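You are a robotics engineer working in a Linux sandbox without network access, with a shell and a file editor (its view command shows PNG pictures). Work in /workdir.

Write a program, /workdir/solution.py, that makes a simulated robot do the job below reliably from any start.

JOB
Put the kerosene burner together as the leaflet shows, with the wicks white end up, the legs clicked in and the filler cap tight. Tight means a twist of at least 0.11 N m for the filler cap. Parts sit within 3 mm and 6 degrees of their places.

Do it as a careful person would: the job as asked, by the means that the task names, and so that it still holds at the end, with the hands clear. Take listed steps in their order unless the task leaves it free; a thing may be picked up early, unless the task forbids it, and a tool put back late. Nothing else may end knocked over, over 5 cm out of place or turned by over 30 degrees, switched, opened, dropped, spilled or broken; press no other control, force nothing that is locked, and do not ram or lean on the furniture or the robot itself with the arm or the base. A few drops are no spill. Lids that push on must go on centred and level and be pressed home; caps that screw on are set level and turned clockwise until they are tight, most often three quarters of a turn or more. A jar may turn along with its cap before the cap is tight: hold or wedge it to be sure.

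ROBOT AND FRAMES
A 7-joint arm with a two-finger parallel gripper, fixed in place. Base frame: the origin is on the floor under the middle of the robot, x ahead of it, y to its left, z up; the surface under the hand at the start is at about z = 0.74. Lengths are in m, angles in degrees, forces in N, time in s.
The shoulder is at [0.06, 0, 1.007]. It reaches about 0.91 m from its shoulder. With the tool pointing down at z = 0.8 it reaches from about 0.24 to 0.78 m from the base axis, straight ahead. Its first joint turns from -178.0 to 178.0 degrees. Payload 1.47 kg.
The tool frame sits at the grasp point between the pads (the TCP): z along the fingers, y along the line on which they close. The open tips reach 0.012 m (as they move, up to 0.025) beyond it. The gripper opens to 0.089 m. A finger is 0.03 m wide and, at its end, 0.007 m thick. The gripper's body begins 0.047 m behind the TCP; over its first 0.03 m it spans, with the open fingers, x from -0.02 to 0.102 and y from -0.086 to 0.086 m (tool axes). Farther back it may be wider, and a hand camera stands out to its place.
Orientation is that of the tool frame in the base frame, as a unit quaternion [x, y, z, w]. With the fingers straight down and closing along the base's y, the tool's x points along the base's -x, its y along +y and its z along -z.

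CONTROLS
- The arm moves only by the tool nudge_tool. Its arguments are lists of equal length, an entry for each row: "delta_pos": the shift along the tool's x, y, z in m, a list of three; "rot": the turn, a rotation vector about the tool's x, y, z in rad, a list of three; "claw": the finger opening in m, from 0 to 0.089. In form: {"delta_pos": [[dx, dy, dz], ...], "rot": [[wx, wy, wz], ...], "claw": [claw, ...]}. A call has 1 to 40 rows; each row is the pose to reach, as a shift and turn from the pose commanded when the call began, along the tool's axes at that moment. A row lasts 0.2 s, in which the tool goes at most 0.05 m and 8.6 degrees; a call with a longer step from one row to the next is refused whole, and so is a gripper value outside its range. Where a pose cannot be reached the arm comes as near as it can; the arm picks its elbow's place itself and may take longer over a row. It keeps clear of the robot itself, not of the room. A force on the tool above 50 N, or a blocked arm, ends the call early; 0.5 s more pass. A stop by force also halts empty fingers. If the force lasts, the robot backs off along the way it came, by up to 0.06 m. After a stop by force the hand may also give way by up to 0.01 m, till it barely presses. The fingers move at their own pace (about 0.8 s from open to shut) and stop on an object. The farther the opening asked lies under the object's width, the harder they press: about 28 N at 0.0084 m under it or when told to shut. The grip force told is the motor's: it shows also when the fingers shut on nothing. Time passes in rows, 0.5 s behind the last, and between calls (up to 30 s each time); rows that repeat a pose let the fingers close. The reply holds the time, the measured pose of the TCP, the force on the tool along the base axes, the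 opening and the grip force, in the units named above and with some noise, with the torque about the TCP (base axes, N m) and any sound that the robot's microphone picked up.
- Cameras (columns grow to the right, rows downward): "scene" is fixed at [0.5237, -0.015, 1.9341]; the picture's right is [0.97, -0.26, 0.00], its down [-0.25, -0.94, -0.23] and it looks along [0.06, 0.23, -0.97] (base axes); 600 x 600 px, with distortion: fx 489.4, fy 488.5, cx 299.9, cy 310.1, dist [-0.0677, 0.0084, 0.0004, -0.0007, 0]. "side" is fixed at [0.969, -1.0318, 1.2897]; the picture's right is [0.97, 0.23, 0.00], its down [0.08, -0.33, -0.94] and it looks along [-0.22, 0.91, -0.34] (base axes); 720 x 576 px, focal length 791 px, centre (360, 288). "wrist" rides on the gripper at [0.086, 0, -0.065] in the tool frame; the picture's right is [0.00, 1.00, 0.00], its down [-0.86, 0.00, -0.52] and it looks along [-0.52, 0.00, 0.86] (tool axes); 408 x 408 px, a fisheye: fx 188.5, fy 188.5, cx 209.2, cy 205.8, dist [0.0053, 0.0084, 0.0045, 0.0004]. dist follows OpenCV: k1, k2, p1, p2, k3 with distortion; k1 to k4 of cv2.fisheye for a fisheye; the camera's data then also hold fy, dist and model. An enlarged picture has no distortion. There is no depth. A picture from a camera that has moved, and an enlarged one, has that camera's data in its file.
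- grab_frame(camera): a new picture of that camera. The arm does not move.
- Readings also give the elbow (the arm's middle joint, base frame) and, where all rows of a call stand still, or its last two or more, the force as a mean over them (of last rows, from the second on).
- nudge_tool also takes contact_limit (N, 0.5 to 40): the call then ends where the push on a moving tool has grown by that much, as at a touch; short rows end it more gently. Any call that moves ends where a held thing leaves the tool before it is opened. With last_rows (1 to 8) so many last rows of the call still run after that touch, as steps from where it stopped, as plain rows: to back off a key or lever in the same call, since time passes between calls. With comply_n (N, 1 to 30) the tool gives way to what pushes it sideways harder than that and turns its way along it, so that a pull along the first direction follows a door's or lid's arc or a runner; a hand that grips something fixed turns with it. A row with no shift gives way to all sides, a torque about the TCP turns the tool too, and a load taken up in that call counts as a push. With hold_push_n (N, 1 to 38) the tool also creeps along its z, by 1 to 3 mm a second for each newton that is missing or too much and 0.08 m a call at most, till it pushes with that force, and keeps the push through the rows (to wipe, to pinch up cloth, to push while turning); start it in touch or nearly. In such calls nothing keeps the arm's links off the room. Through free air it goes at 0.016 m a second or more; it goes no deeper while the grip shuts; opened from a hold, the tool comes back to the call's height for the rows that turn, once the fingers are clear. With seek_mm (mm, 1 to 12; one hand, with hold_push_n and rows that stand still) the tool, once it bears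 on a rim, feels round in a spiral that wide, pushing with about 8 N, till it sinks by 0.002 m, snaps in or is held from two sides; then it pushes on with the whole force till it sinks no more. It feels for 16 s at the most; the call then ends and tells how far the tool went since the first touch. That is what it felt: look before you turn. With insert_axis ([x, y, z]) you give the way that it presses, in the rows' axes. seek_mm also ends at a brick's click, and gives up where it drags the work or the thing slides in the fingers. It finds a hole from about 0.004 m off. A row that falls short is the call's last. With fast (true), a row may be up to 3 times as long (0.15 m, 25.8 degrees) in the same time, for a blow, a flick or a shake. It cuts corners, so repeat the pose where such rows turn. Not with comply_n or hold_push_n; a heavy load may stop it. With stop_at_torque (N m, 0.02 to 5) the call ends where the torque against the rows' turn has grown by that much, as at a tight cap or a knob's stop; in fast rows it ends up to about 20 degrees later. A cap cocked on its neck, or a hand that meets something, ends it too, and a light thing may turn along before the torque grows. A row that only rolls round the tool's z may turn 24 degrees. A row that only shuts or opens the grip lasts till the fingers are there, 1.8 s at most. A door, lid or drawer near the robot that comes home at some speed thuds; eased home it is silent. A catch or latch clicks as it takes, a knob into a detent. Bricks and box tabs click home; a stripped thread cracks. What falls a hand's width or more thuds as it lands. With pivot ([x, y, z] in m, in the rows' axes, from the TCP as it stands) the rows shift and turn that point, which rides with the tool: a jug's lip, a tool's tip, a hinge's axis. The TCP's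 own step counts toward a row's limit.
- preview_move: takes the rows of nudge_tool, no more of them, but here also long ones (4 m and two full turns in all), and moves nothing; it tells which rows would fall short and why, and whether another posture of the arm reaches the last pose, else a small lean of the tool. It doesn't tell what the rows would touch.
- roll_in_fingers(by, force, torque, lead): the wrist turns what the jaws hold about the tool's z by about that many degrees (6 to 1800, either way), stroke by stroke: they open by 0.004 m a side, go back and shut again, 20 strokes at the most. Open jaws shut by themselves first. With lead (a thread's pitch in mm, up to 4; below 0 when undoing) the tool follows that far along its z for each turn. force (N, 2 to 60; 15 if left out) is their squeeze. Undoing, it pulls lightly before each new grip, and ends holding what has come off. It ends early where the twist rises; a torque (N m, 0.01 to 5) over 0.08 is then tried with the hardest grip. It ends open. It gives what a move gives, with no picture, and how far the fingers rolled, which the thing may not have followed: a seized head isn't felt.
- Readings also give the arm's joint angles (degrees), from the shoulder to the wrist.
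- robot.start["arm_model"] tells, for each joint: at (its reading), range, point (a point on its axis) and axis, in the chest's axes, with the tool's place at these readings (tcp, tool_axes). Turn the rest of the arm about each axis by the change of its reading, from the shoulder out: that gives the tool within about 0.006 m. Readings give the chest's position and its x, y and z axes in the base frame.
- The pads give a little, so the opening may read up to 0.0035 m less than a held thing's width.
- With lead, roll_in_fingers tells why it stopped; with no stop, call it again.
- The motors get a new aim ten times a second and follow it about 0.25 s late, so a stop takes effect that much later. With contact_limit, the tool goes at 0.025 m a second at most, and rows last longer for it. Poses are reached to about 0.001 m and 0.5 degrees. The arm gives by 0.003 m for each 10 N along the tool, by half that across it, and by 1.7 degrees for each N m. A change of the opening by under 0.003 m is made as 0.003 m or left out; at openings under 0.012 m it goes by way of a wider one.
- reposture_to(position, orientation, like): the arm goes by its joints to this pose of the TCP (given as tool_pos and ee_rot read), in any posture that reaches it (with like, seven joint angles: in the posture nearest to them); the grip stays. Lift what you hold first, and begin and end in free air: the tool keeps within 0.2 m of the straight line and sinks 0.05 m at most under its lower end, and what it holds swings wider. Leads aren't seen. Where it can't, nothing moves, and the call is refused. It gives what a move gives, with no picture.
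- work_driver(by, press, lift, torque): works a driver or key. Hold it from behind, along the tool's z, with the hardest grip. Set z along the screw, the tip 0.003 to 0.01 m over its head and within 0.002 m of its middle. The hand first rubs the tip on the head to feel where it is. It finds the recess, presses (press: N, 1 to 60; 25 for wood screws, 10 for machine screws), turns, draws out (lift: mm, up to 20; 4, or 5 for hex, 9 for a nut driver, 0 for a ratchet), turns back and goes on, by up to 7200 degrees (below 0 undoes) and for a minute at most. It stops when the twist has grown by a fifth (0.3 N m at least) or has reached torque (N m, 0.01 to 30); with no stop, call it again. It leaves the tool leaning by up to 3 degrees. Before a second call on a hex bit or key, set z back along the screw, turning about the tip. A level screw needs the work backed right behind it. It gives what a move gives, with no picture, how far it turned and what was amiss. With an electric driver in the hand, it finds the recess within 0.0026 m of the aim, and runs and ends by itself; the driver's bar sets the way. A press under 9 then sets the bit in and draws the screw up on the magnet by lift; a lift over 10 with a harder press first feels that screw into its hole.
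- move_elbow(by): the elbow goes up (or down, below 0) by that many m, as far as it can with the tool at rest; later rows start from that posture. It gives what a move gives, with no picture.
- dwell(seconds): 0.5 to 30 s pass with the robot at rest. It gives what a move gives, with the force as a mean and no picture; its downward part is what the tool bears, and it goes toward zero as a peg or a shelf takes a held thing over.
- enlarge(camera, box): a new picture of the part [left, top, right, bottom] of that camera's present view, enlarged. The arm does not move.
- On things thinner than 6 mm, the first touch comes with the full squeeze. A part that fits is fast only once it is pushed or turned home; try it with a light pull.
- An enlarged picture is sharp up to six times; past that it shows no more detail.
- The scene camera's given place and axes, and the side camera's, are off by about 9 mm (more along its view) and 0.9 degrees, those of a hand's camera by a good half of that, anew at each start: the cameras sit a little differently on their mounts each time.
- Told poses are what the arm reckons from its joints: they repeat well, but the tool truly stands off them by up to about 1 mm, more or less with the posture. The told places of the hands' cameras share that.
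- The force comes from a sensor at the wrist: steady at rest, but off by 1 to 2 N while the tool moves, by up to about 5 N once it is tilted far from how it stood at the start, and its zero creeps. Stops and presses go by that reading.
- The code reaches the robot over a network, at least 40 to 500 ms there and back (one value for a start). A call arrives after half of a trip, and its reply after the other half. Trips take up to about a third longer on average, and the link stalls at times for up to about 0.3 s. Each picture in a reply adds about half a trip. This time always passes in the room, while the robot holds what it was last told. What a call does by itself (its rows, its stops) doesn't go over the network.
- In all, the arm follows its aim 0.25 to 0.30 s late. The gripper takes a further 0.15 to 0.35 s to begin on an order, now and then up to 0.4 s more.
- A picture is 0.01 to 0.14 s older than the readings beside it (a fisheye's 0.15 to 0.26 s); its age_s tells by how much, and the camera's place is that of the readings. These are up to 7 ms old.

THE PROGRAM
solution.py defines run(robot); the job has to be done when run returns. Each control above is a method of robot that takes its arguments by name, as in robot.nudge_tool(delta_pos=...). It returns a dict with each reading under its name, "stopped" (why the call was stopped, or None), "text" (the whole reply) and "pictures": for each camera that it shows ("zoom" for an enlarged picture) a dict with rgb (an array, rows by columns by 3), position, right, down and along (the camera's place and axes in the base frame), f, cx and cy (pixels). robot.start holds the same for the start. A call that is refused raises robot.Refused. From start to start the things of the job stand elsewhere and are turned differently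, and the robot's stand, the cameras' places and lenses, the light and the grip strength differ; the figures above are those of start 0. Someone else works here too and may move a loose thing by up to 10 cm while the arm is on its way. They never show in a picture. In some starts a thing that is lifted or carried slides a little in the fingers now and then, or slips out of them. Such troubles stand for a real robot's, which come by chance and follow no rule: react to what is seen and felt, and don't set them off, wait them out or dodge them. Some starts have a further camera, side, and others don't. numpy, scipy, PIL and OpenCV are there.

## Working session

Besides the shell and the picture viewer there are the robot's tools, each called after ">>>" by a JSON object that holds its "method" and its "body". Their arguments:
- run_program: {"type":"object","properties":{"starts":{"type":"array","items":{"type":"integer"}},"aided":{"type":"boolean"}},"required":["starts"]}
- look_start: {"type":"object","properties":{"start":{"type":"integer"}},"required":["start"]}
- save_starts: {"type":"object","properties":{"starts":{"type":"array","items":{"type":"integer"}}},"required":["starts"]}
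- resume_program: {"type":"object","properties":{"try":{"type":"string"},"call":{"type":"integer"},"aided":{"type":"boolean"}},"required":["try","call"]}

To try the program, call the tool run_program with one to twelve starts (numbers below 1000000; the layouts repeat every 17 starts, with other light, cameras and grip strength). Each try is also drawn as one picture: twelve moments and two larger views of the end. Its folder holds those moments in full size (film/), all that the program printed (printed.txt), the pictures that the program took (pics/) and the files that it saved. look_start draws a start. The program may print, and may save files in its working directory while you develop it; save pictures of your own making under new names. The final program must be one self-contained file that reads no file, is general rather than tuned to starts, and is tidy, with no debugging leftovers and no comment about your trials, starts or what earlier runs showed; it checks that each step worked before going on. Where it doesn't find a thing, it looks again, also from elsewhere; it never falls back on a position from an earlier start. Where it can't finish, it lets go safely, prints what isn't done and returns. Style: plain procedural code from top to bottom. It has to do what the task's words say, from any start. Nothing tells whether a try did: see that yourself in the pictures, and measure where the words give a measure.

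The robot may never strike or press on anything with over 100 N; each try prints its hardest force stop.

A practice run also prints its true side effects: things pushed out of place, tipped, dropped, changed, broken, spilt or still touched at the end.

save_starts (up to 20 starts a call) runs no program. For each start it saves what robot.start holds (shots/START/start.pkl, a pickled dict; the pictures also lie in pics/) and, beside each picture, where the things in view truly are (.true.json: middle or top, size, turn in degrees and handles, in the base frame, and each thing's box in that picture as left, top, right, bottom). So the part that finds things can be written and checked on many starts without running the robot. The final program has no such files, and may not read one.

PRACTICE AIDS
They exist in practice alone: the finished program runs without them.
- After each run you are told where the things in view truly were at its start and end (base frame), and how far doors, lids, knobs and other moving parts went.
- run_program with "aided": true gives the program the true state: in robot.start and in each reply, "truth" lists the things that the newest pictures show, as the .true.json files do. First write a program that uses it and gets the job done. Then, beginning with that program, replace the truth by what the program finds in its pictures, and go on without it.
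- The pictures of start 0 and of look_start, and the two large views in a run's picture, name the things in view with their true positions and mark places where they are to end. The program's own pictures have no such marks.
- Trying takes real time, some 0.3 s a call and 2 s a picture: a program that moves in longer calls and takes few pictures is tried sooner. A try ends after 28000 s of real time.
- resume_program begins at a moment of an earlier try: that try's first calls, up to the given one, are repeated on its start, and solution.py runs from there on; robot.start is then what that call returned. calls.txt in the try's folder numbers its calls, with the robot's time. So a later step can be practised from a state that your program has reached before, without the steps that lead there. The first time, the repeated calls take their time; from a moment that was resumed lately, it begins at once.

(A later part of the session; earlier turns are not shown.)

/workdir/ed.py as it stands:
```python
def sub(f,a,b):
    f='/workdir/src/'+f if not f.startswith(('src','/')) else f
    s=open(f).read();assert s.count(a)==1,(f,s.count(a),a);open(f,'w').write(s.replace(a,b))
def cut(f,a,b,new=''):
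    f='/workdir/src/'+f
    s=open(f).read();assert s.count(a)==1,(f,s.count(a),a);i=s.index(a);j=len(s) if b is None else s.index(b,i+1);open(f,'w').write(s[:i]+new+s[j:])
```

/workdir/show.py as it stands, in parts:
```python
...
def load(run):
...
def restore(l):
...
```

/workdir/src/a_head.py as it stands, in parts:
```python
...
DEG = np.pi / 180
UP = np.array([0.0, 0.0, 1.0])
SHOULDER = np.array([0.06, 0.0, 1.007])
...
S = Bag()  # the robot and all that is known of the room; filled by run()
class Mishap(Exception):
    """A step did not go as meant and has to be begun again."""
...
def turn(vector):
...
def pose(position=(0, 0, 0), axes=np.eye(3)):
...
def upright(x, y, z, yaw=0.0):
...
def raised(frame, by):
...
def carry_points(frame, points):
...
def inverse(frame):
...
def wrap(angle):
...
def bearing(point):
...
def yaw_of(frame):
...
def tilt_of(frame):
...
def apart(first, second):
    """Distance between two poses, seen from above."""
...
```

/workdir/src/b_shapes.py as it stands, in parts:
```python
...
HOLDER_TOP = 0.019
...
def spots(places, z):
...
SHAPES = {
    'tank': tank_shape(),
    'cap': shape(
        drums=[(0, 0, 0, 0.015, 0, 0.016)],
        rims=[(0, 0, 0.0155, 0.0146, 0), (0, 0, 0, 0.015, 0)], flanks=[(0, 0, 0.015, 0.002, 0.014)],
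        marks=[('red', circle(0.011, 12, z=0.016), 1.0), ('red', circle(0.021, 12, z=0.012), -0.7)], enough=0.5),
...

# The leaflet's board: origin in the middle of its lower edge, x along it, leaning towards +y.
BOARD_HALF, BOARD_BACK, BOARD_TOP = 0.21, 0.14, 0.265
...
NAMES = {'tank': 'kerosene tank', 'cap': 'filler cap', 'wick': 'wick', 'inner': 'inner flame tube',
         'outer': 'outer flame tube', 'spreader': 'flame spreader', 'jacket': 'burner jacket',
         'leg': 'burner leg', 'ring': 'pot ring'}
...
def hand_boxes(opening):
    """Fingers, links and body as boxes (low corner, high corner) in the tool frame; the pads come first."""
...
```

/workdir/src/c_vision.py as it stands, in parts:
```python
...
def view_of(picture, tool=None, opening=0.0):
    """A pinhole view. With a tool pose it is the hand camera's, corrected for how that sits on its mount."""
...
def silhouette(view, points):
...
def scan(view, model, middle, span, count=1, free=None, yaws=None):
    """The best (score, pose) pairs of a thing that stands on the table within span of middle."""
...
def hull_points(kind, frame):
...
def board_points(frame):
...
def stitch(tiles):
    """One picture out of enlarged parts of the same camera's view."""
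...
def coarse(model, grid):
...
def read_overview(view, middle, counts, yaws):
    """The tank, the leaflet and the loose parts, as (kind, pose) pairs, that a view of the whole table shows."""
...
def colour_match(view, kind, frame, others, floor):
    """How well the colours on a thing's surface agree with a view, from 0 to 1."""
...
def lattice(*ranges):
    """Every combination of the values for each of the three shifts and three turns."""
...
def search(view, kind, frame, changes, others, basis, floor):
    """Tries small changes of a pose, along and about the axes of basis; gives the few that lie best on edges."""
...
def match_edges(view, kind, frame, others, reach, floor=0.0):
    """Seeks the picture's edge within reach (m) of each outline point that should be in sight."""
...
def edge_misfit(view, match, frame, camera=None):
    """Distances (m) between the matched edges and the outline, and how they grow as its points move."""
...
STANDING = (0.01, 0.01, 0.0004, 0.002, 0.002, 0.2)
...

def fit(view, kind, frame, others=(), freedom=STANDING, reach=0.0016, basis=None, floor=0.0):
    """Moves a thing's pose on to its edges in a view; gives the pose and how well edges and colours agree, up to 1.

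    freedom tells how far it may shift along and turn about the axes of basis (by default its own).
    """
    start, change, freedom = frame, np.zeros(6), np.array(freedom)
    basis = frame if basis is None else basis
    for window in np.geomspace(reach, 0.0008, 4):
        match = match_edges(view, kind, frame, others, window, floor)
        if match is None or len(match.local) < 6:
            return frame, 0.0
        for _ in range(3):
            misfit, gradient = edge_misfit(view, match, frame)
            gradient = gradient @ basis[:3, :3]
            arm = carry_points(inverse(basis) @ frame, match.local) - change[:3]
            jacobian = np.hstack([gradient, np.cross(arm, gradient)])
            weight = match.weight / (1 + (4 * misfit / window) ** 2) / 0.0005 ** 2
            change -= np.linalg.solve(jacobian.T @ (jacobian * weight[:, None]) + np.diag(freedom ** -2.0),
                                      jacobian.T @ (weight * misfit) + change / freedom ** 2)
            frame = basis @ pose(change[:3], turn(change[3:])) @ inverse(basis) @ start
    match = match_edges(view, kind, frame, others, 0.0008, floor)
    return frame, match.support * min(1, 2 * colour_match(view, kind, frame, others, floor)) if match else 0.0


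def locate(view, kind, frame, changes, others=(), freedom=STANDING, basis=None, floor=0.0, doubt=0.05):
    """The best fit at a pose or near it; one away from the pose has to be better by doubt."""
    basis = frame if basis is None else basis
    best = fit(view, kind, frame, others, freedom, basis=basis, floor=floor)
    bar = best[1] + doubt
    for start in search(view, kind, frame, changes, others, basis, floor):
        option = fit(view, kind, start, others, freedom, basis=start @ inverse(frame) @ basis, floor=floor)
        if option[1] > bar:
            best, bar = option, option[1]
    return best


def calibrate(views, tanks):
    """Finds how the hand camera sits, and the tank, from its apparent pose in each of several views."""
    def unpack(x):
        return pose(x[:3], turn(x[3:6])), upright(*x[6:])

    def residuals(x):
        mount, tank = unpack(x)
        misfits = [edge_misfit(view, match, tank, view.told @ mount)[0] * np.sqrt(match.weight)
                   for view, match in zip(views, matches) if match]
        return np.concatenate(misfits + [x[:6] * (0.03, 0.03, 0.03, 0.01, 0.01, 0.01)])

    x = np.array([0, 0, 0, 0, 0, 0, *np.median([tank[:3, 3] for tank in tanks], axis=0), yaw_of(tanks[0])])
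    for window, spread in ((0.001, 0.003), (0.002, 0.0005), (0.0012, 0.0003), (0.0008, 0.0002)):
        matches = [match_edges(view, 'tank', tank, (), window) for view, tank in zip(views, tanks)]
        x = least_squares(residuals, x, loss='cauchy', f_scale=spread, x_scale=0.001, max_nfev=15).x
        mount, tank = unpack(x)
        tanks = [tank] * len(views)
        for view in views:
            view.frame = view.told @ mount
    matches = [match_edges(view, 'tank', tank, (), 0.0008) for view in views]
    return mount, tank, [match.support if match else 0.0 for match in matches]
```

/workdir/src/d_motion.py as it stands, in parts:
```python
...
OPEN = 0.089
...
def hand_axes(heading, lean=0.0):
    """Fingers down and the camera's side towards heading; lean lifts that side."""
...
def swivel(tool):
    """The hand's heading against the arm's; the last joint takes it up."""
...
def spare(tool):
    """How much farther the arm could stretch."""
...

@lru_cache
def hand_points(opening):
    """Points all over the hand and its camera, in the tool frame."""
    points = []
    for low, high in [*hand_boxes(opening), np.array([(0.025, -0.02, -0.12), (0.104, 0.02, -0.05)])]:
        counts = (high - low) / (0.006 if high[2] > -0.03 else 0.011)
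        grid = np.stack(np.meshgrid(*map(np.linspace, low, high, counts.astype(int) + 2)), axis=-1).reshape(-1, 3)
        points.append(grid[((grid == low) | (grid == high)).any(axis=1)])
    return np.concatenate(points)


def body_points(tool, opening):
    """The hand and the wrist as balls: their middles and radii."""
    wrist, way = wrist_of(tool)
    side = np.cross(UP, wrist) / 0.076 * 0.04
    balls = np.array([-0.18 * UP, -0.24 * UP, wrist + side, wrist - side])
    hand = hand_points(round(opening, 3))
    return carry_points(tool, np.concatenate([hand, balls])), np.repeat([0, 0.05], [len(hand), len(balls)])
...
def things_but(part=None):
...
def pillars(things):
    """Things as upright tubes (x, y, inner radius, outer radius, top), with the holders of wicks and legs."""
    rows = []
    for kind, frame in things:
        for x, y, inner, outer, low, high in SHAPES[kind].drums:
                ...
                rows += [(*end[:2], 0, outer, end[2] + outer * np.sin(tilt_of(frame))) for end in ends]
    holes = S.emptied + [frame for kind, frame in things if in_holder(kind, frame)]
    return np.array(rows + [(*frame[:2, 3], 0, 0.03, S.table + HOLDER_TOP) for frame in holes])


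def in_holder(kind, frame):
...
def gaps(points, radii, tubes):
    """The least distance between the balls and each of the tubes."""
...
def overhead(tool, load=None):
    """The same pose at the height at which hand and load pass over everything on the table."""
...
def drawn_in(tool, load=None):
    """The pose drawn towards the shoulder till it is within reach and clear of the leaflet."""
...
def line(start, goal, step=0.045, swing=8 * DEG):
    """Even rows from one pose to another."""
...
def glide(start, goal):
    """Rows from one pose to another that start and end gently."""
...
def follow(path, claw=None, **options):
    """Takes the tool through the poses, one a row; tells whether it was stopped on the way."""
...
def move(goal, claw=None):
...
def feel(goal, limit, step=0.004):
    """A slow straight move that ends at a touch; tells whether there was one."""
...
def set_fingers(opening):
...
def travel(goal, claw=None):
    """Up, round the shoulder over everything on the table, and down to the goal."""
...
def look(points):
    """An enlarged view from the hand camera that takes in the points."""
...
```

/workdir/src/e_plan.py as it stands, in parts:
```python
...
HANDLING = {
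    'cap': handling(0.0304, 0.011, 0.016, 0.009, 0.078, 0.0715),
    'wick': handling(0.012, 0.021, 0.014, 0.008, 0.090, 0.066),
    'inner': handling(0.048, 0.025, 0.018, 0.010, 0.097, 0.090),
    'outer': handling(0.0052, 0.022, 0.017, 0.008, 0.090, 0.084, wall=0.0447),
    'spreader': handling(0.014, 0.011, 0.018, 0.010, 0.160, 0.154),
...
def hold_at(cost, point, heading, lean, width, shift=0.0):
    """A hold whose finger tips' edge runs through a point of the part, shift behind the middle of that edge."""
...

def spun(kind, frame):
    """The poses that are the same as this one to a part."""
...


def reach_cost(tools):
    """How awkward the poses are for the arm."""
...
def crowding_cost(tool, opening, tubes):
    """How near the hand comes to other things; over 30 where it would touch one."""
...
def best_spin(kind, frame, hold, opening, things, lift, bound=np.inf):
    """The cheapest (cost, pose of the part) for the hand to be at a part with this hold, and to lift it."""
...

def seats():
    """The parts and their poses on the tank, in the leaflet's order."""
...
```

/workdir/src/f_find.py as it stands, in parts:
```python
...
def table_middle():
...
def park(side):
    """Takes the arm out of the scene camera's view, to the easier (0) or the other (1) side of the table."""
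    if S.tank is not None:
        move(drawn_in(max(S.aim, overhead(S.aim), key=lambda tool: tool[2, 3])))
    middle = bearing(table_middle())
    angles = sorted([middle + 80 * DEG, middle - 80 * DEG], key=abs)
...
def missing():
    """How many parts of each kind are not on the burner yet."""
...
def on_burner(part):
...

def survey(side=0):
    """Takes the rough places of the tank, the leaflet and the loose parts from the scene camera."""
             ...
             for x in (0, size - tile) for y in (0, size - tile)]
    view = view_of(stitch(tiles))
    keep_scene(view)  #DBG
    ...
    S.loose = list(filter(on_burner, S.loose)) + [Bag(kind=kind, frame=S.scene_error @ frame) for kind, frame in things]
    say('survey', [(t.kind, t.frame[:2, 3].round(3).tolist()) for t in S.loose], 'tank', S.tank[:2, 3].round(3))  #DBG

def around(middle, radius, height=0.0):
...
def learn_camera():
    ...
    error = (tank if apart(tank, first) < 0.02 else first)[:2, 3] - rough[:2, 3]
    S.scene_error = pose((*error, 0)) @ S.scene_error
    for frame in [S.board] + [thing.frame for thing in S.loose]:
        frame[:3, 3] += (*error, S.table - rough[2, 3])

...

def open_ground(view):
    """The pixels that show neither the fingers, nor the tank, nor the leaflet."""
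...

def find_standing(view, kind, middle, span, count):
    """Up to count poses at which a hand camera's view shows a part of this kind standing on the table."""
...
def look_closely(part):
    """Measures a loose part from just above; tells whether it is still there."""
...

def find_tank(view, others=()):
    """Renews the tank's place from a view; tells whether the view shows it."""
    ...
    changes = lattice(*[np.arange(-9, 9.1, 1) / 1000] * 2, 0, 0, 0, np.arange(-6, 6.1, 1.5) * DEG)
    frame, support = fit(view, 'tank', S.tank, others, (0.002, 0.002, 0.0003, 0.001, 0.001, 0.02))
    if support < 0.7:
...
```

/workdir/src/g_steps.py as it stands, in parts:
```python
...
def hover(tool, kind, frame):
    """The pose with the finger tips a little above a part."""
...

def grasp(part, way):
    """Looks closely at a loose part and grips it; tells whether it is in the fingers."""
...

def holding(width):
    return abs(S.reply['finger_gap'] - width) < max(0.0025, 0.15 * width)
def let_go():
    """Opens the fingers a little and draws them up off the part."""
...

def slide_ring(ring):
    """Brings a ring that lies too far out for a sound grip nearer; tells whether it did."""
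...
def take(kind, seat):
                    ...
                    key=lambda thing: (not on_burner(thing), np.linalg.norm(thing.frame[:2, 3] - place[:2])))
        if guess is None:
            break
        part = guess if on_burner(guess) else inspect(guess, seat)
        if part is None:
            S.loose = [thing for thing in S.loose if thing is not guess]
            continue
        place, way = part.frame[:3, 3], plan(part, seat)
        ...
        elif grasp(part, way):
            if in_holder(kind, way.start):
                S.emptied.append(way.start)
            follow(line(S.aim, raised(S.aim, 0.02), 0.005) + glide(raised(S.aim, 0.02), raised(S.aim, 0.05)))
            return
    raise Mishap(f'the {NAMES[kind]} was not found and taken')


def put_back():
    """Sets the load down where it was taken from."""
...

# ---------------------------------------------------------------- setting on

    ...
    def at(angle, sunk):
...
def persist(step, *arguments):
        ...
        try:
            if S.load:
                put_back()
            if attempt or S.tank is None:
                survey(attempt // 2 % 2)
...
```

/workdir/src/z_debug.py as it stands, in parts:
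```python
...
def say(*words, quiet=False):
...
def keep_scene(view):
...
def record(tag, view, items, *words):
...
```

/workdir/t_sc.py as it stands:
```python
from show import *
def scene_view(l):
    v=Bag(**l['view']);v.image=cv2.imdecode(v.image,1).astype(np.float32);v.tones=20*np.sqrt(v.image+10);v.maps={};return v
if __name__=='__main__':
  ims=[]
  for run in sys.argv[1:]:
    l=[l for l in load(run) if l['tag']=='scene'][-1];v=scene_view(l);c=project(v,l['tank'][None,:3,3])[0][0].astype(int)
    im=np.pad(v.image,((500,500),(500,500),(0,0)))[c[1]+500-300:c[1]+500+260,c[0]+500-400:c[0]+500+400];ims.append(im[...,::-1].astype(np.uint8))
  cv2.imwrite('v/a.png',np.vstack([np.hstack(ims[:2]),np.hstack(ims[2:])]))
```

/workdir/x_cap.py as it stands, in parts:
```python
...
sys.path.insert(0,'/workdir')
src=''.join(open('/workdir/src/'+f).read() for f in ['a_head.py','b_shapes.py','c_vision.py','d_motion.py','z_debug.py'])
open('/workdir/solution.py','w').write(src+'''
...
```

```bash
cd /workdir
grep -h "END" runs/013_*/log.txt | awk '{print}' | grep -vE "\] 0 -?[0-9]+" | cut -c1-120; python3 - <<'EOF'
from show import *
for r in (1,4,7,8):
    L=load(f'013_start{r}');print(r,[(i,l['tag'][7:]) for i,l in enumerate(L) if l['tag'].startswith('fallen')])
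EOF
cat dev.py | head -40
```

```text
[424] END wick tube [0.326, 0.382, 0.746] 90 -74.00 [0.012, 0.012, 0.055]
[424] END wick tube [0.304, 0.467, 0.746] 90 -44.00 [0.012, 0.012, 0.055]
[424] END wick tube [0.25, 0.385, 0.746] 90 -70.00 [0.012, 0.012, 0.055]
[424] END outer flame tube [0.376, 1.094, 0.788] 90 -102.00 [0.097, 0.097, 0.076]
[424] END burner jacket [0.335, 0.717, 0.801] 90 -83.00 [0.122, 0.122, 0.096]
[424] END flame spreader [0.671, -0.016, 0.753] 150 147.00 [0.062, 0.062, 0.024]
[424] END burner leg [0.309, -0.021, 0.008] 90 -83.00 [0.015, 0.015, 0.135]
[424] END burner leg [0.536, 0.189, 0.774] 63 29.00 [0.015, 0.015, 0.135]
[424] END filler cap [0.76, 0.275, 0.748] 180 17.00 [0.032, 0.03, 0.016]
[430] END wick tube [0.292, 0.427, 0.746] 90 -133.00 [0.012, 0.012, 0.055]
[430] END outer flame tube [0.422, 0.506, 0.788] 90 -147.00 [0.097, 0.097, 0.076]
[430] END burner leg [0.389, 0.203, 0.748] 90 -108.00 [0.015, 0.015, 0.135]
[422] END wick tube [0.244, 0.562, 0.784] 41 -115.00 [0.012, 0.012, 0.055]
[422] END wick tube [0.253, 0.487, 0.766] 90 -51.00 [0.012, 0.012, 0.055]
[422] END wick tube [0.246, 0.527, 0.766] 90 23.00 [0.012, 0.012, 0.055]
[422] END wick tube [0.262, 0.558, 0.772] 11 -52.00 [0.012, 0.012, 0.055]
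[422] END wick tube [0.292, 0.524, 0.766] 90 -175.00 [0.012, 0.012, 0.055]
[422] END inner flame tube [0.276, 0.465, 0.775] 180 -178.00 [0.052, 0.052, 0.07]
[422] END burner jacket [0.042, 0.623, 0.788] 180 132.00 [0.122, 0.122, 0.096]
[422] END burner leg [0.418, 0.238, 0.756] 99 67.00 [0.015, 0.015, 0.135]
[422] END burner leg [0.565, 0.225, 0.756] 99 135.00 [0.015, 0.015, 0.135]
[422] END burner leg [0.571, 0.036, 0.756] 99 -167.00 [0.015, 0.015, 0.135]
[422] END filler cap [0.536, 0.293, 0.748] 180 53.00 [0.032, 0.03, 0.016]
[622] END wick tube [0.404, 0.256, 0.759] 56 -12.00 [0.012, 0.012, 0.055]
[622] END wick tube [0.431, 0.278, 0.746] 90 -18.00 [0.012, 0.012, 0.055]
[622] END burner leg [0.69, 0.023, 0.748] 90 21.00 [0.015, 0.015, 0.135]
1 [(43, 'wick tube'), (44, 'wick tube'), (45, 'wick tube'), (46, 'outer flame tube'), (47, 'burner jacket'), (48, 'flame spreader'), (49, 'burner leg'), (50, 'filler cap')]
4 [(44, 'wick tube'), (45, 'outer flame tube'), (46, 'burner leg')]
7 [(37, 'wick tube'), (38, 'wick tube'), (39, 'wick tube'), (40, 'wick tube'), (41, 'inner flame tube'), (42, 'burner jacket'), (43, 'burner leg'), (44, 'burner leg'), (45, 'burner leg'), (46, 'filler cap')]
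8 [(72, 'wick tube'), (73, 'wick tube'), (74, 'burner leg')]
import glob,pickle,json,cv2,numpy as np,time
from mont import mont
np.set_printoptions(precision=4,suppress=True,linewidth=200)
exec(''.join(open(f).read() for f in sorted(glob.glob('/workdir/src/*.py'))))
def reset(): S.emptied=[];S.load=None;S.mount=np.eye(4);S.table=.74;S.hand_tint=None
reset()
KIND={'kerosene tank':'tank','filler cap':'cap','wick tube':'wick','inner flame tube':'inner','outer flame tube':'outer','flame spreader':'spreader','burner jacket':'jacket','burner leg':'leg','pot ring':'ring'}
def truth_things(T):
    out=[]
    for t in T:
        if t['name'] not in KIND:continue
        k=KIND[t['name']];y=np.radians(t['yaw']);c=np.array(t['centre'][:2])
        if k=='tank':c=c+.004*np.array([-np.sin(y),np.cos(y)])
        out.append((k,upright(*c,t['foot_top_z'][0],y)))
    return out
def start_truth(s): return truth_things(json.load(open(f'/workdir/shots/{s%17}/pics/000_scene.true.json'))['things'])
def draw(view,items,others=(),k=2,text='',floor=0):
    im=cv2.resize(cv2.cvtColor(np.clip(view.image,0,255).astype(np.uint8),cv2.COLOR_RGB2BGR),None,fx=k,fy=k,interpolation=cv2.INTER_CUBIC)
    for n,(kind,T) in enumerate(items):
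        P=carry_points(T,outline(kind,T,view)[0]);P=P[~hidden(P,view,list(items)+list(others))&(P[:,2]>floor)]
        for u in (project(view,P)[0]+.5)*k-.5:
            if abs(u).max()<5000:cv2.circle(im,(int(u[0]*16),int(u[1]*16)),16,[(0,255,0),(255,0,255),(0,255,255)][n%3],-1,cv2.LINE_AA,4)
    cv2.putText(im,text,(3,30),0,.55,(0,255,255),2)
    return im
```

```bash
cd /workdir && python3 show.py raw 013_start1 43 46 47 49 013_start7 41 43 013_start8 74 014_start54 46 014_start64 57
```

```text
(no output)
```

View /workdir/v/a.png

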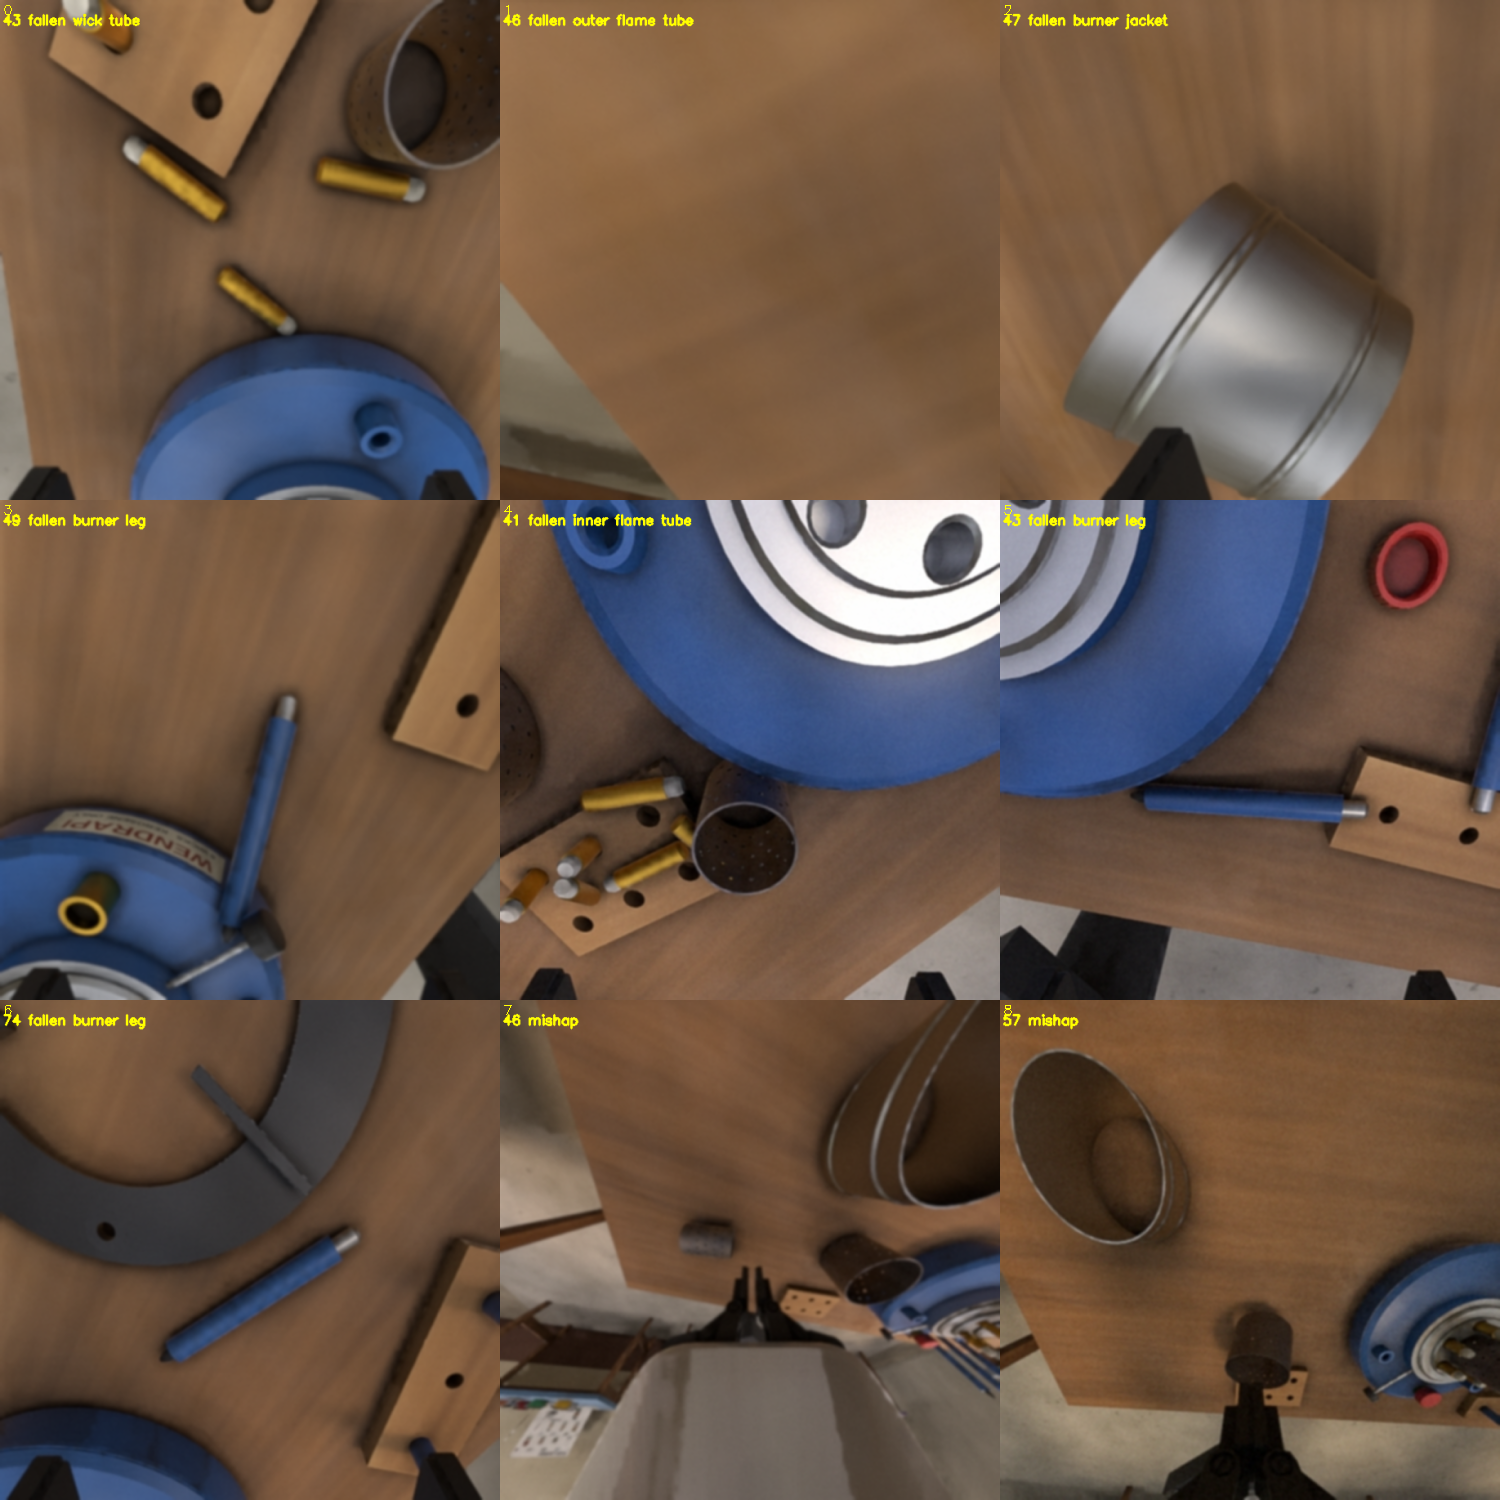

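```bash
cd /workdir && cp -r src old/src_014 && python3 - <<'EOF'
from ed import *
# ---- shapes
sub('b_shapes.py', "# The leaflet's board:", '''
def lying_shape(kind, colour, ends=()):
    """How a fallen part looks. The origin is on the table under its middle, and x points to its top end."""
    half, radius = SHAPES[kind].height / 2, SHAPES[kind].radius
    wide, long = 1.4 * radius + 0.003, half + 0.4 * radius + 0.003
    body = [(x * half, y * radius) for x in np.linspace(-0.7, 0.7, 6) for y in (-0.55, 0, 0.55)]
    beside = [(x * half, y) for x in np.linspace(-0.8, 0.8, 6) for y in (-wide, wide)]
    beyond = [(x, y * radius) for x in (-long, long) for y in (-0.6, 0, 0.6)]
    marks = [(colour, body, 1.0), (colour, beside, -0.7), (colour, beyond, -0.4), ('wood', beside + beyond, 0.3)]
    marks += [('white', [(x, 0)], 0.2) for x in ends]
    return Bag(marks=[(name, spots(places, radius), weight) for name, places, weight in marks],
               yaws=np.arange(0, 360 if ends else 180, 6) * DEG, foot=0.0, grid=0.003, radius=radius)


LYING = {'wick': lying_shape('wick', 'yellow', [0.023]), 'leg': lying_shape('leg', 'blue', [-0.061]),
         **{kind: lying_shape(kind, 'grey') for kind in ('inner', 'outer', 'jacket')}}

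# The leaflet's board:''')
# ---- fit in several views
cut('c_vision.py', "def fit(view, kind", "def locate(", '''def fit(views, kind, frame, others=(), freedom=STANDING, basis=None, floor=0.0):
    """Moves a thing's pose on to its edges in the views; gives the pose and how well edges and colours agree, up to 1.

    freedom tells how far it may shift along and turn about the axes of basis (by default its own).
    """
    start, change, freedom = frame, np.zeros(6), np.array(freedom)
    basis = frame if basis is None else basis
    for window in (*np.geomspace(0.0016, 0.0008, 4), None):
        matches = [match_edges(view, kind, frame, others, window or 0.0008, floor) for view in views]
        if any(match is None or len(match.local) < 6 for match in matches):
            return frame, 0.0
        for _ in range(3 if window else 0):
            stiffness, pull = np.diag(freedom ** -2.0), change / freedom ** 2
            for view, match in zip(views, matches):
                misfit, gradient = edge_misfit(view, match, frame)
                gradient = gradient @ basis[:3, :3]
                arm = carry_points(inverse(basis) @ frame, match.local) - change[:3]
                jacobian = np.hstack([gradient, np.cross(arm, gradient)])
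                weight = match.weight / (1 + (4 * misfit / window) ** 2) / 0.0005 ** 2
                stiffness += jacobian.T @ (jacobian * weight[:, None])
                pull += jacobian.T @ (weight * misfit)
            change -= np.linalg.solve(stiffness, pull)
            frame = basis @ pose(change[:3], turn(change[3:])) @ inverse(basis) @ start
    return frame, np.mean([match.support * min(1, 2 * colour_match(view, kind, frame, others, floor))
                           for view, match in zip(views, matches)])


''')
sub('c_vision.py', "best = fit(view, kind, frame, others, freedom, basis=basis, floor=floor)", "best = fit([view], kind, frame, others, freedom, basis, floor)")
sub('c_vision.py', "option = fit(view, kind, start, others, freedom, basis=start @ inverse(frame) @ basis, floor=floor)", "option = fit([view], kind, start, others, freedom, start @ inverse(frame) @ basis, floor)")
sub('f_find.py', "fit(view, 'tank', S.tank", "fit([view], 'tank', S.tank")
sub('c_vision.py', "def calibrate(views", '''def fit_lying(views, kind, rough, others):
    """The best (pose, agreement) of a part that lies about at a scanned place, flat or propped up at one end."""
    half, radius = SHAPES[kind].height / 2, SHAPES[kind].radius
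    rod, reach = SHAPES[kind].foot > 0, max(0.006, radius / 5)
    sight_line = views[0].frame[:3, 3] - rough[:3, 3] - radius * UP
    changes = lattice(*[np.linspace(-reach, reach, 15)] * 2, 0, 0, 0, np.linspace(-1, 1, 11) * (5 if rod else 15) * DEG)
    stances = [(pitch, half * abs(np.sin(pitch))) for pitch in (np.arange(-27, 28, 9) if rod else np.zeros(1)) * DEG]
    fits = []
    for pitch, rise in stances + [(0, HOLDER_TOP)] * rod:
        for yaw in yaw_of(rough), yaw_of(rough) + np.pi:
            basis = upright(*(rough[:3, 3] + radius * UP + sight_line * rise / sight_line[2]), yaw)
            frame = basis @ pose(axes=turn((0, 90 * DEG - pitch, 0))) @ pose(-half * UP)
            found = locate(views[0], kind, frame, changes, others, STANDING, basis, doubt=0)[0]
            basis = found @ inverse(frame) @ basis
            freedom = (0.003, 0.003, 0.003, 1e-4, 0.06, 0.06)
            for start in search(views[1], kind, found, lattice(0, 0, np.linspace(-0.006, 0.006, 13), 0,
                                                               np.arange(-5, 5.1) * DEG, 0), others, basis, 0.0)[:1]:
                fits.append(fit(views, kind, start, others, freedom, basis))
    return max(fits, key=lambda pair: pair[1], default=(rough, 0.0))


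def calibrate(views''')
EOF
cat > t_lie.py <<'EOF'
from t_sc import *
# lying scan in the scene views against truth
for run in sys.argv[1:]:
    L=load(run);l=[l for l in L if l['tag']=='scene'][-1];v=scene_view(l);S.table=l['table'];v.frame=l['error']@v.frame
    last=[x for x in L if x.get('board') is not None][-1]
    truth=l.get('truth') or [t for x in L for t in (x.get('truth') or [])][::-1]
    free=(1-silhouette(v,hull_points('tank',l['tank'])))&(1-silhouette(v,board_points(last['board'])))
    print(run)
    for k in LYING:
        t0=time.time();f=scan(v,LYING[k],l['tank'][:2,3],0.75,4,free);T=[t for t in truth if KIND.get(t['name'])==k and 20<t['tilt']<160]
        print('  ',k,len(T),f'{time.time()-t0:.1f}s',[(round(s,2),round(min([np.linalg.norm(np.array(t['centre'][:2])-F[:2,3]) for t in T],default=9)*1e3)) for s,F in f])
EOF
python3 t_lie.py 013_start1 013_start4 013_start7 013_start8 014_start54 014_start50 014_start64 | sed 's/np.float64//g'
```

```text
013_start1
   wick 3 0.9s [(1.3, 5), (1.24, 6), (1.15, 6), (1.04, 19)]
   leg 2 0.6s [(1.09, 10), (0.96, 21), (0.86, 38), (0.69, 49)]
   inner 0 0.3s [(0.88, 9000), (0.87, 9000), (0.87, 9000), (0.86, 9000)]
   outer 1 0.3s [(1.15, 360), (0.96, 379), (0.94, 346), (0.93, 374)]
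   jacket 1 0.3s [(1.17, 16), (1.17, 23), (1.16, 20), (1.16, 3)]
013_start4
   wick 1 0.8s [(1.32, 9), (0.89, 18), (0.79, 486), (0.79, 474)]
   leg 1 0.6s [(1.42, 7), (0.95, 20), (0.86, 18), (0.69, 42)]
   inner 0 0.3s [(0.96, 9000), (0.89, 9000), (0.89, 9000), (0.84, 9000)]
   outer 1 0.3s [(1.05, 10), (1.02, 10), (1.01, 12), (0.91, 23)]
   jacket 0 0.3s [(0.99, 9000), (0.87, 9000), (0.86, 9000), (0.84, 9000)]
013_start7
   wick 4 0.7s [(1.31, 9), (1.21, 3), (1.02, 21), (0.98, 19)]
   leg 3 0.6s [(1.41, 6), (1.39, 6), (1.34, 7), (1.03, 17)]
   inner 0 0.3s [(0.86, 9000), (0.85, 9000), (0.85, 9000), (0.84, 9000)]
   outer 0 0.3s [(0.88, 9000), (0.8, 9000), (0.8, 9000), (0.77, 9000)]
   jacket 0 0.3s [(0.84, 9000), (0.77, 9000), (0.77, 9000), (0.74, 9000)]
013_start8
   wick 2 0.8s [(1.03, 7), (0.83, 60), (0.8, 6), (0.79, 560)]
   leg 1 0.6s [(1.41, 3), (1.03, 22), (0.93, 16), (0.75, 42)]
   inner 0 0.3s [(0.89, 9000), (0.85, 9000), (0.85, 9000), (0.85, 9000)]
   outer 0 0.3s [(0.81, 9000), (0.77, 9000), (0.76, 9000), (0.76, 9000)]
   jacket 0 0.3s [(0.84, 9000), (0.82, 9000), (0.78, 9000), (0.76, 9000)]
014_start54
   wick 0 0.8s [(0.8, 9000), (0.8, 9000), (0.79, 9000), (0.79, 9000)]
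   leg 0 0.6s [(0.63, 9000), (0.63, 9000), (0.62, 9000), (0.61, 9000)]
   inner 6 0.3s [(1.02, 9), (0.91, 878), (0.9, 742), (0.89, 690)]
   outer 0 0.3s [(0.83, 9000), (0.8, 9000), (0.78, 9000), (0.78, 9000)]
   jacket 0 0.3s [(0.76, 9000), (0.75, 9000), (0.75, 9000), (0.74, 9000)]
014_start50
   wick 0 0.6s [(0.8, 9000), (0.79, 9000), (0.78, 9000), (0.78, 9000)]
   leg 0 0.4s [(0.56, 9000), (0.56, 9000), (0.54, 9000), (0.53, 9000)]
   inner 0 0.2s [(0.87, 9000), (0.85, 9000), (0.85, 9000), (0.84, 9000)]
   outer 0 0.2s [(0.77, 9000), (0.77, 9000), (0.77, 9000), (0.76, 9000)]
   jacket 0 0.2s [(0.73, 9000), (0.71, 9000), (0.71, 9000), (0.71, 9000)]
014_start64
   wick 0 0.8s [(0.92, 9000), (0.87, 9000), (0.81, 9000), (0.8, 9000)]
   leg 0 0.6s [(0.5, 9000), (0.49, 9000), (0.48, 9000), (0.48, 9000)]
   inner 0 0.3s [(0.93, 9000), (0.9, 9000), (0.88, 9000), (0.87, 9000)]
   outer 0 0.3s [(0.79, 9000), (0.79, 9000), (0.78, 9000), (0.78, 9000)]
   jacket 0 0.3s [(0.73, 9000), (0.72, 9000), (0.71, 9000), (0.71, 9000)]
```

```bash
cd /workdir && python3 - <<'EOF'
from ed import *
cut('b_shapes.py', "def lying_shape(", "LYING = {", '''def lying_shape(kind, colour, ends=()):
    """How a fallen part looks. The origin is on the table under its middle, and x points to its top end."""
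    half, radius = SHAPES[kind].height / 2, SHAPES[kind].radius
    wide, long, rows = 1.12 * radius + 0.005, half + 0.005, np.linspace(-0.85 * half, 0.85 * half, 5)
    body = [(x, y * radius, z * radius) for x in rows for y, z in ((-0.7, 1.2), (0, 1.9), (0.7, 1.2))]
    beside = [(x, y, radius) for x in rows for y in (-wide, wide)]
    beyond = [(x, y * radius, z * radius) for x in (-long, long) for y in (-0.4, 0.4) for z in (0, 1.9)]
    marks = [(colour, body, 1.0), (colour, beside, -0.7), (colour, beyond, -0.5), ('wood', beside + beyond, 0.4)]
    marks += [('white', [(x, 0, radius)], 0.2) for x in ends]
    return Bag(marks=[(name, np.array(points), weight) for name, points, weight in marks],
               yaws=np.arange(0, 360 if ends else 180, 6) * DEG, foot=0.0, grid=0.003, radius=max(radius, 0.008))


''')
# ---- motion
sub('d_motion.py', "holes = S.emptied + [frame for kind, frame in things if in_holder(kind, frame)]", "holes = [frame for kind, frame in S.homes + things if in_holder(kind, frame)]")
# ---- plan
sub('e_plan.py', "def spun(kind, frame):", '''@lru_cache
def rising_holds(kind):
    """Holds that lean so far that they take a part as it lies, and then stand it up."""
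    grip, height = HANDLING[kind], SHAPES[kind].height
    found = []
    for lean in np.array([*range(-55, -29, 5), *range(35, 91, 5)]) * DEG:
        cost, way = (abs(lean) / (30 * DEG) - 1.5) ** 2, np.sign(lean)
        if not grip.wall:
            corner = np.array([way * min(SHAPES[kind].radius - 0.002, 0.012), 0, height - min(0.2 * height - 0.008, 0.03)])
            found.append(hold_at(cost, corner, 0, lean, grip.width, -0.0155 * way))
        elif abs(lean) < 56 * DEG:
            found += [hold_at(4 * cost, np.array([0, side, height - 0.016]), 0, lean, grip.width, 0.0155 * way)
                      for side in (grip.wall, -grip.wall)]
    return sorted(found, key=lambda hold: hold.cost)


def spun(kind, frame):''')
sub('e_plan.py', "def seats():", '''def plan_rising(part):
    """The cheapest way to take a fallen part and to stand it where one of its kind stood, or None."""
    kind, model, things = part.kind, SHAPES[part.kind], things_but(part)
    opening, tubes = HANDLING[kind].width + HANDLING[kind].wide, pillars(things)
    homes, ends = [frame for other, frame in S.homes if other == kind], [part.frame]
    if not model.foot:
        homes.append(upright(*carry_points(part.frame, model.height / 2 * UP)[:2], S.table))
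        ends.append(part.frame @ pose(model.height * UP, turn((np.pi, 0, 0))))
    homes = [home for home in homes if all(apart(home, frame) > model.radius + min(SHAPES[other].radius, 0.122) + 0.003
                                           for other, frame in things)]
    best, least = None, 30
    for hold in rising_holds(kind):
        for start in [end @ upright(0, 0, 0, spin) for end in ends for spin in (0, np.pi)]:
            tool = start @ hold.tool
            cost = hold.cost + reach_cost([tool, raised(tool, 0.05)])
            if tool[2, 2] < 0 and cost < least:
                cost += crowding_cost(tool, opening, tubes) + wrist_cost(tool)
                for home in homes:
                    putting, end = best_spin(kind, home, hold.tool, opening, things, 0.05, least - cost)
                    if cost + putting < least:
                        best, least = Bag(hold=hold, start=start, end=end), cost + putting
    say('rising', least, best and [round(np.arcsin(best.hold.tool[2, 0]) / DEG)] + [(round(swivel(frame @ best.hold.tool) / DEG), round(spare(frame @ best.hold.tool), 3)) for frame in (best.start, best.end)])  #DBG
    return best


def seats():''')
sub('e_plan.py', "cost += crowding_cost(tool, opening, tubes) + wrist_cost(tool)", "cost += crowding_cost(tool, opening, tubes)")
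# ---- find
sub('f_find.py', '''    if S.tank is not None:
        move(drawn_in(max(S.aim, overhead(S.aim), key=lambda tool: tool[2, 3])))
''', '''    if S.tank is not None:
        follow(glide(S.aim, drawn_in(max(S.aim, overhead(S.aim), key=lambda tool: tool[2, 3]))))
''')
cut('f_find.py', "    view = view_of(stitch(tiles))", "    say('survey'", '''    S.overview = view = view_of(stitch(tiles))
    keep_scene(view)  #DBG
    view.frame = S.scene_error @ view.frame
    yaws = yaw_of(S.tank) + np.arange(-45, 46, 3) * DEG if S.fitted else None
    tank, board, things = read_overview(view, table_middle(), missing(), yaws)
    if tank is None:
        raise Mishap('the kerosene tank is not in sight')
    if not S.fitted or apart(tank, S.tank) > 0.015:
        S.tank = tank
    S.board = board
    S.loose = [*filter(on_burner, S.loose), *(Bag(kind=kind, frame=frame) for kind, frame in things if in_range(frame))]
''')
sub('f_find.py', "def survey(side=0):", '''def in_range(frame):
    return 0.27 < np.linalg.norm(frame[:2, 3] - SHOULDER[:2]) < 1.1


def survey(side=0):''')
cut('f_find.py', "def open_ground(view):", "def find_standing", '''def open_ground(view, things=()):
    """The pixels that show neither the fingers, nor the tank, nor the given things."""
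    covers = [hull_points(kind, frame) for kind, frame in [('tank', S.tank), *things]]
    if view.tool is None:
        covers.append(board_points(S.board))
    else:
        covers += [carry_points(view.tool, np.stack(np.meshgrid(*zip(low, high)), axis=-1).reshape(-1, 3))
                   for low, high in hand_boxes(view.opening)[:-1]]
    return 1 - np.max([silhouette(view, points) for points in covers], axis=0)


''')
sub('f_find.py', "def find_tank(view", '''def find_fallen(kind):
    """Seeks a part that has fallen over in the overview, and measures it from both sides with the hand camera."""
    model, others = LYING[kind], things_but()
    free = open_ground(S.overview, [thing for thing in others if thing[0] == 'ring'])
    for score, rough in scan(S.overview, model, S.tank[:2, 3], 0.75, 3, free):
        say('lying?', kind, score, rough[:2, 3].round(3).tolist())  #DBG
        if score < 0.85 or not in_range(rough):
            continue
        views = []
        for side in (90 * DEG, -90 * DEG):
            spin = np.clip(wrap(yaw_of(rough) + side - bearing(rough[:3, 3])), -140 * DEG, 140 * DEG)
            travel(drawn_in(overhead(pose(rough[:3, 3], hand_axes(bearing(rough[:3, 3]) + spin)))), OPEN)
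            views.append(look(around(rough[:3, 3], SHAPES[kind].height / 2 + 0.05, 2 * model.radius)))
            if len(views) == 1:
                rough = scan(views[0], coarse(model, 0.0015), rough[:3, 3], 0.05, 1, open_ground(views[0]))[0][1]
                record('lying1 ' + kind, views[0], [], rough[:2, 3].round(3).tolist())  #DBG
        frame, support = fit_lying(views, kind, rough, others)
        record('lying2 ' + kind, views[1], [(kind, frame)], support, tilt_of(frame) / DEG)  #DBG
        if support > 0.4:
            return Bag(kind=kind, frame=frame)
    raise Mishap(f'the {NAMES[kind]} was not found')


def find_tank(view''')
# ---- steps
cut('g_steps.py', "def grasp(part, way):", "def holding(", '''def close_on(part, way):
    """Goes on to a loose part from close by and grips it; tells whether it is in the fingers."""
    hold, before, opening = way.hold, S.aim, S.claw
    tool = way.start @ hold.tool
    if not feel(tool, 4) or np.linalg.norm((S.at - tool)[:3, 3]) < 0.0035:
        way.grip = inverse(S.at) @ way.start
        way.grip[1, 3] = inverse(hold.tool)[1, 3]
        set_fingers(0)
        say('gripped', part.kind, str(S.reply['finger_gap']), S.reply['finger_force'], f'lean {np.arccos(-hold.tool[2, 2]) / DEG:.0f}')  #DBG
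        if holding(hold.width):
            S.way, S.load = way, (part.kind, way.grip)
            S.taken = S.load  #DBG
            S.loose = [thing for thing in S.loose if thing is not part]
            return True
        set_fingers(opening)
    say('MISSED', part.kind, (S.at - tool)[:3, 3] * 1e3)  #DBG
    move(before)
    return False


def grasp(part, way):
    """Looks closely at a standing part and grips it; tells whether it is in the fingers."""
    kind, hold = part.kind, way.hold
    spin, wide = inverse(part.frame) @ way.start, hold.width + HANDLING[kind].wide
    travel(hover(way.start @ hold.tool, kind, part.frame), min(OPEN, wide + 0.012))
    if not look_closely(part):
        return False
    way.start = part.frame @ spin
    move(hover(way.start @ hold.tool, kind, part.frame), wide)
    return close_on(part, way)


''')
cut('g_steps.py', "def put_back():", "# ---------------------------------------------------------------- setting on", '')
sub('g_steps.py', "def slide_ring(ring):", '''def lift():
    follow(line(S.aim, raised(S.aim, 0.02), 0.005) + glide(raised(S.aim, 0.02), raised(S.aim, 0.05)))


def set_down(frame):
    """Stands the load on the table or in its holder."""
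    tool = frame @ inverse(S.way.grip)
    travel(raised(tool, 0.05))
    feel(raised(tool, -0.004), 4)
    say('set down', (S.at - tool)[:3, 3] * 1e3, np.array(S.reply['joint angles']))  #DBG
    if in_holder(S.load[0], frame) and S.at[2, 3] > tool[2, 3] + 0.006:
        follow([S.aim], hold_push_n=8, seek_mm=6, insert_axis=(-S.aim[2, :3]).tolist())
        S.aim = S.at.copy()
        say('sought', (S.at - tool)[:3, 3] * 1e3, S.reply['text'][:300])  #DBG
    let_go()


def stand_up(part):
    """Takes a fallen part and stands it upright."""
    way = plan_rising(part)
    if way is None:
        raise Mishap(f'there is no way to stand the {NAMES[part.kind]} up')
    travel(way.start @ way.hold.tool @ pose(-0.045 * UP), way.hold.width + HANDLING[part.kind].wide)
    if close_on(part, way):
        say('joints', np.array(S.reply['joint angles']))  #DBG
        lift()
        set_down(way.end)
        S.loose.append(Bag(kind=part.kind, frame=way.end))


def slide_ring(ring):''')
sub('g_steps.py', '''        if guess is None:
            break
''', '''        if guess is None:
            if kind not in LYING:
                break
            stand_up(find_fallen(kind))
            continue
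''')
sub('g_steps.py', '''            if in_holder(kind, way.start):
                S.emptied.append(way.start)
            follow(line(S.aim, raised(S.aim, 0.02), 0.005) + glide(raised(S.aim, 0.02), raised(S.aim, 0.05)))
            return
''', '''            if not on_burner(part):
                S.homes.append((kind, way.start))
            return lift()
''')
sub('g_steps.py', "emptied=[]", "homes=[]")
sub('g_steps.py', '''            if S.load:
                put_back()
            if attempt''', '''            if S.load:
                set_down(S.way.start)
            if attempt''')
sub('g_steps.py', '''        if S.load:
            put_back()
        park(0)''', '''        if S.load:
            set_down(S.way.start)
        park(0)''')
sub('f_find.py', "    S.scene_error = pose((*error, 0)) @ S.scene_error\n", "    S.scene_error = pose((*error, 0)) @ S.scene_error\n    S.overview.frame = S.scene_error @ S.overview.told\n")
sub('/workdir/dev.py', "S.emptied=[]", "S.homes=[]")
EOF
cat > t_rise.py <<'EOF'
from t_sc import *
rng=np.random.default_rng(0)
for run in sys.argv[1:]:
    L=load(run);l=[x for x in L if x['tag']=='wide cap'][0];restore(l);all_=list(S.loose);S.reply={'time_s':0}
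    out=[]
    for k in ('inner','outer','jacket','leg','wick'):
        me=[t for t in all_ if t.kind==k];S.homes=[(k,t.frame) for t in me]
        gone={'wick':('cap','wick'),'inner':('cap','wick','inner'),'outer':('cap','wick','inner','outer'),'jacket':('cap','wick','inner','outer','jacket','spreader'),'leg':('cap','wick','inner','outer','jacket','spreader','leg')}[k]
        S.loose=[t for t in all_ if t.kind not in gone];ok=[];n=0;t0=time.time()
        while n<5:
            m=SHAPES[k];c=me[0].frame[:2,3]+rng.normal(0,.06,2);F=upright(*c,S.table+m.radius,rng.uniform(0,6.28))@pose(axes=turn((0,np.pi/2,0)))@pose(-m.height/2*UP)
            P=hull_points(k,F)
            if gaps(P,np.zeros(len(P)),pillars(things_but())).min()<0.002:continue
            n+=1;w=plan_rising(Bag(kind=k,frame=F));ok.append(round(np.arcsin(np.clip(w.hold.tool[2,0],-1,1))/DEG) if w else None)
        out.append(f'{k} {ok} {(time.time()-t0)/5:.1f}s')
    print(run,' | '.join(out))
EOF
python3 t_lie.py 013_start1 013_start4 013_start7 014_start54 014_start64| sed 's/np.float64//g'; python3 t_rise.py 014_start47 014_start52 014_start55 014_start61
```

```text
013_start1
   wick 3 0.9s [(1.29, 6), (1.25, 5), (1.07, 6), (0.78, 541)]
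   leg 2 0.6s [(0.87, 11), (0.83, 37), (0.78, 18), (0.6, 277)]
   inner 0 0.3s [(0.77, 9000), (0.71, 9000), (0.71, 9000), (0.69, 9000)]
   outer 1 0.4s [(0.88, 363), (0.8, 1008), (0.78, 1058), (0.78, 1034)]
   jacket 1 0.4s [(1.06, 8), (0.91, 14), (0.84, 32), (0.84, 32)]
013_start4
   wick 1 0.9s [(1.24, 9), (0.75, 474), (0.75, 444), (0.73, 182)]
   leg 1 0.4s [(1.12, 6), (0.81, 18), (0.67, 22), (0.62, 128)]
   inner 0 0.2s [(0.75, 9000), (0.73, 9000), (0.72, 9000), (0.7, 9000)]
   outer 1 0.4s [(0.84, 11), (0.8, 350), (0.75, 373), (0.75, 408)]
   jacket 0 0.3s [(0.74, 9000), (0.73, 9000), (0.73, 9000), (0.72, 9000)]
013_start7
   wick 4 0.8s [(1.23, 6), (1.11, 3), (0.91, 12), (0.9, 10)]
   leg 3 0.6s [(1.17, 7), (1.13, 2), (1.09, 8), (1.01, 21)]
   inner 0 0.3s [(0.74, 9000), (0.71, 9000), (0.68, 9000), (0.66, 9000)]
   outer 0 0.3s [(0.85, 9000), (0.82, 9000), (0.79, 9000), (0.78, 9000)]
   jacket 0 0.3s [(0.73, 9000), (0.71, 9000), (0.71, 9000), (0.7, 9000)]
014_start54
   wick 0 0.7s [(0.78, 9000), (0.76, 9000), (0.74, 9000), (0.7, 9000)]
   leg 0 0.6s [(0.76, 9000), (0.7, 9000), (0.7, 9000), (0.67, 9000)]
   inner 6 0.3s [(0.91, 6), (0.78, 690), (0.77, 848), (0.74, 734)]
   outer 0 0.4s [(0.85, 9000), (0.85, 9000), (0.82, 9000), (0.8, 9000)]
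   jacket 0 0.4s [(0.9, 9000), (0.84, 9000), (0.8, 9000), (0.79, 9000)]
014_start64
   wick 0 1.0s [(0.84, 9000), (0.83, 9000), (0.77, 9000), (0.64, 9000)]
   leg 0 0.7s [(0.63, 9000), (0.61, 9000), (0.56, 9000), (0.55, 9000)]
   inner 0 0.3s [(0.7, 9000), (0.69, 9000), (0.69, 9000), (0.68, 9000)]
   outer 0 0.3s [(0.79, 9000), (0.71, 9000), (0.68, 9000), (0.68, 9000)]
   jacket 0 0.3s [(0.71, 9000), (0.71, 9000), (0.7, 9000), (0.7, 9000)]
014_start47 inner [-40, 50, None, -40, -40] 0.2s | outer [-45, -40, -45, -45, -45] 0.1s | jacket [-45, None, 45, None, -45] 0.1s | leg [None, None, -30, 65, None] 0.1s | wick [None, -55, -35, 80, None] 1.2s
014_start52 inner [85, -45, -40, -40, -35] 0.3s | outer [-45, -45, -45, -45, -45] 0.1s | jacket [-45, 45, -45, -45, -45] 0.1s | leg [None, -35, 50, 85, 50] 0.1s | wick [None, 65, None, 50, -45] 0.8s
014_start55 inner [-40, 80, None, -40, -35] 0.1s | outer [-45, None, 50, 45, -45] 0.1s | jacket [None, 45, 45, -45, -45] 0.1s | leg [-45, -45, -45, None, -45] 0.1s | wick [None, -45, None, 50, 65] 0.5s
014_start61 inner [-45, -45, 50, 50, -45] 0.0s | outer [45, 45, -45, -45, -45] 0.1s | jacket [-45, 45, -45, 45, -45] 0.1s | leg [80, None, -30, -40, None] 0.1s | wick [-40, None, None, -50, 55] 0.4s
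```

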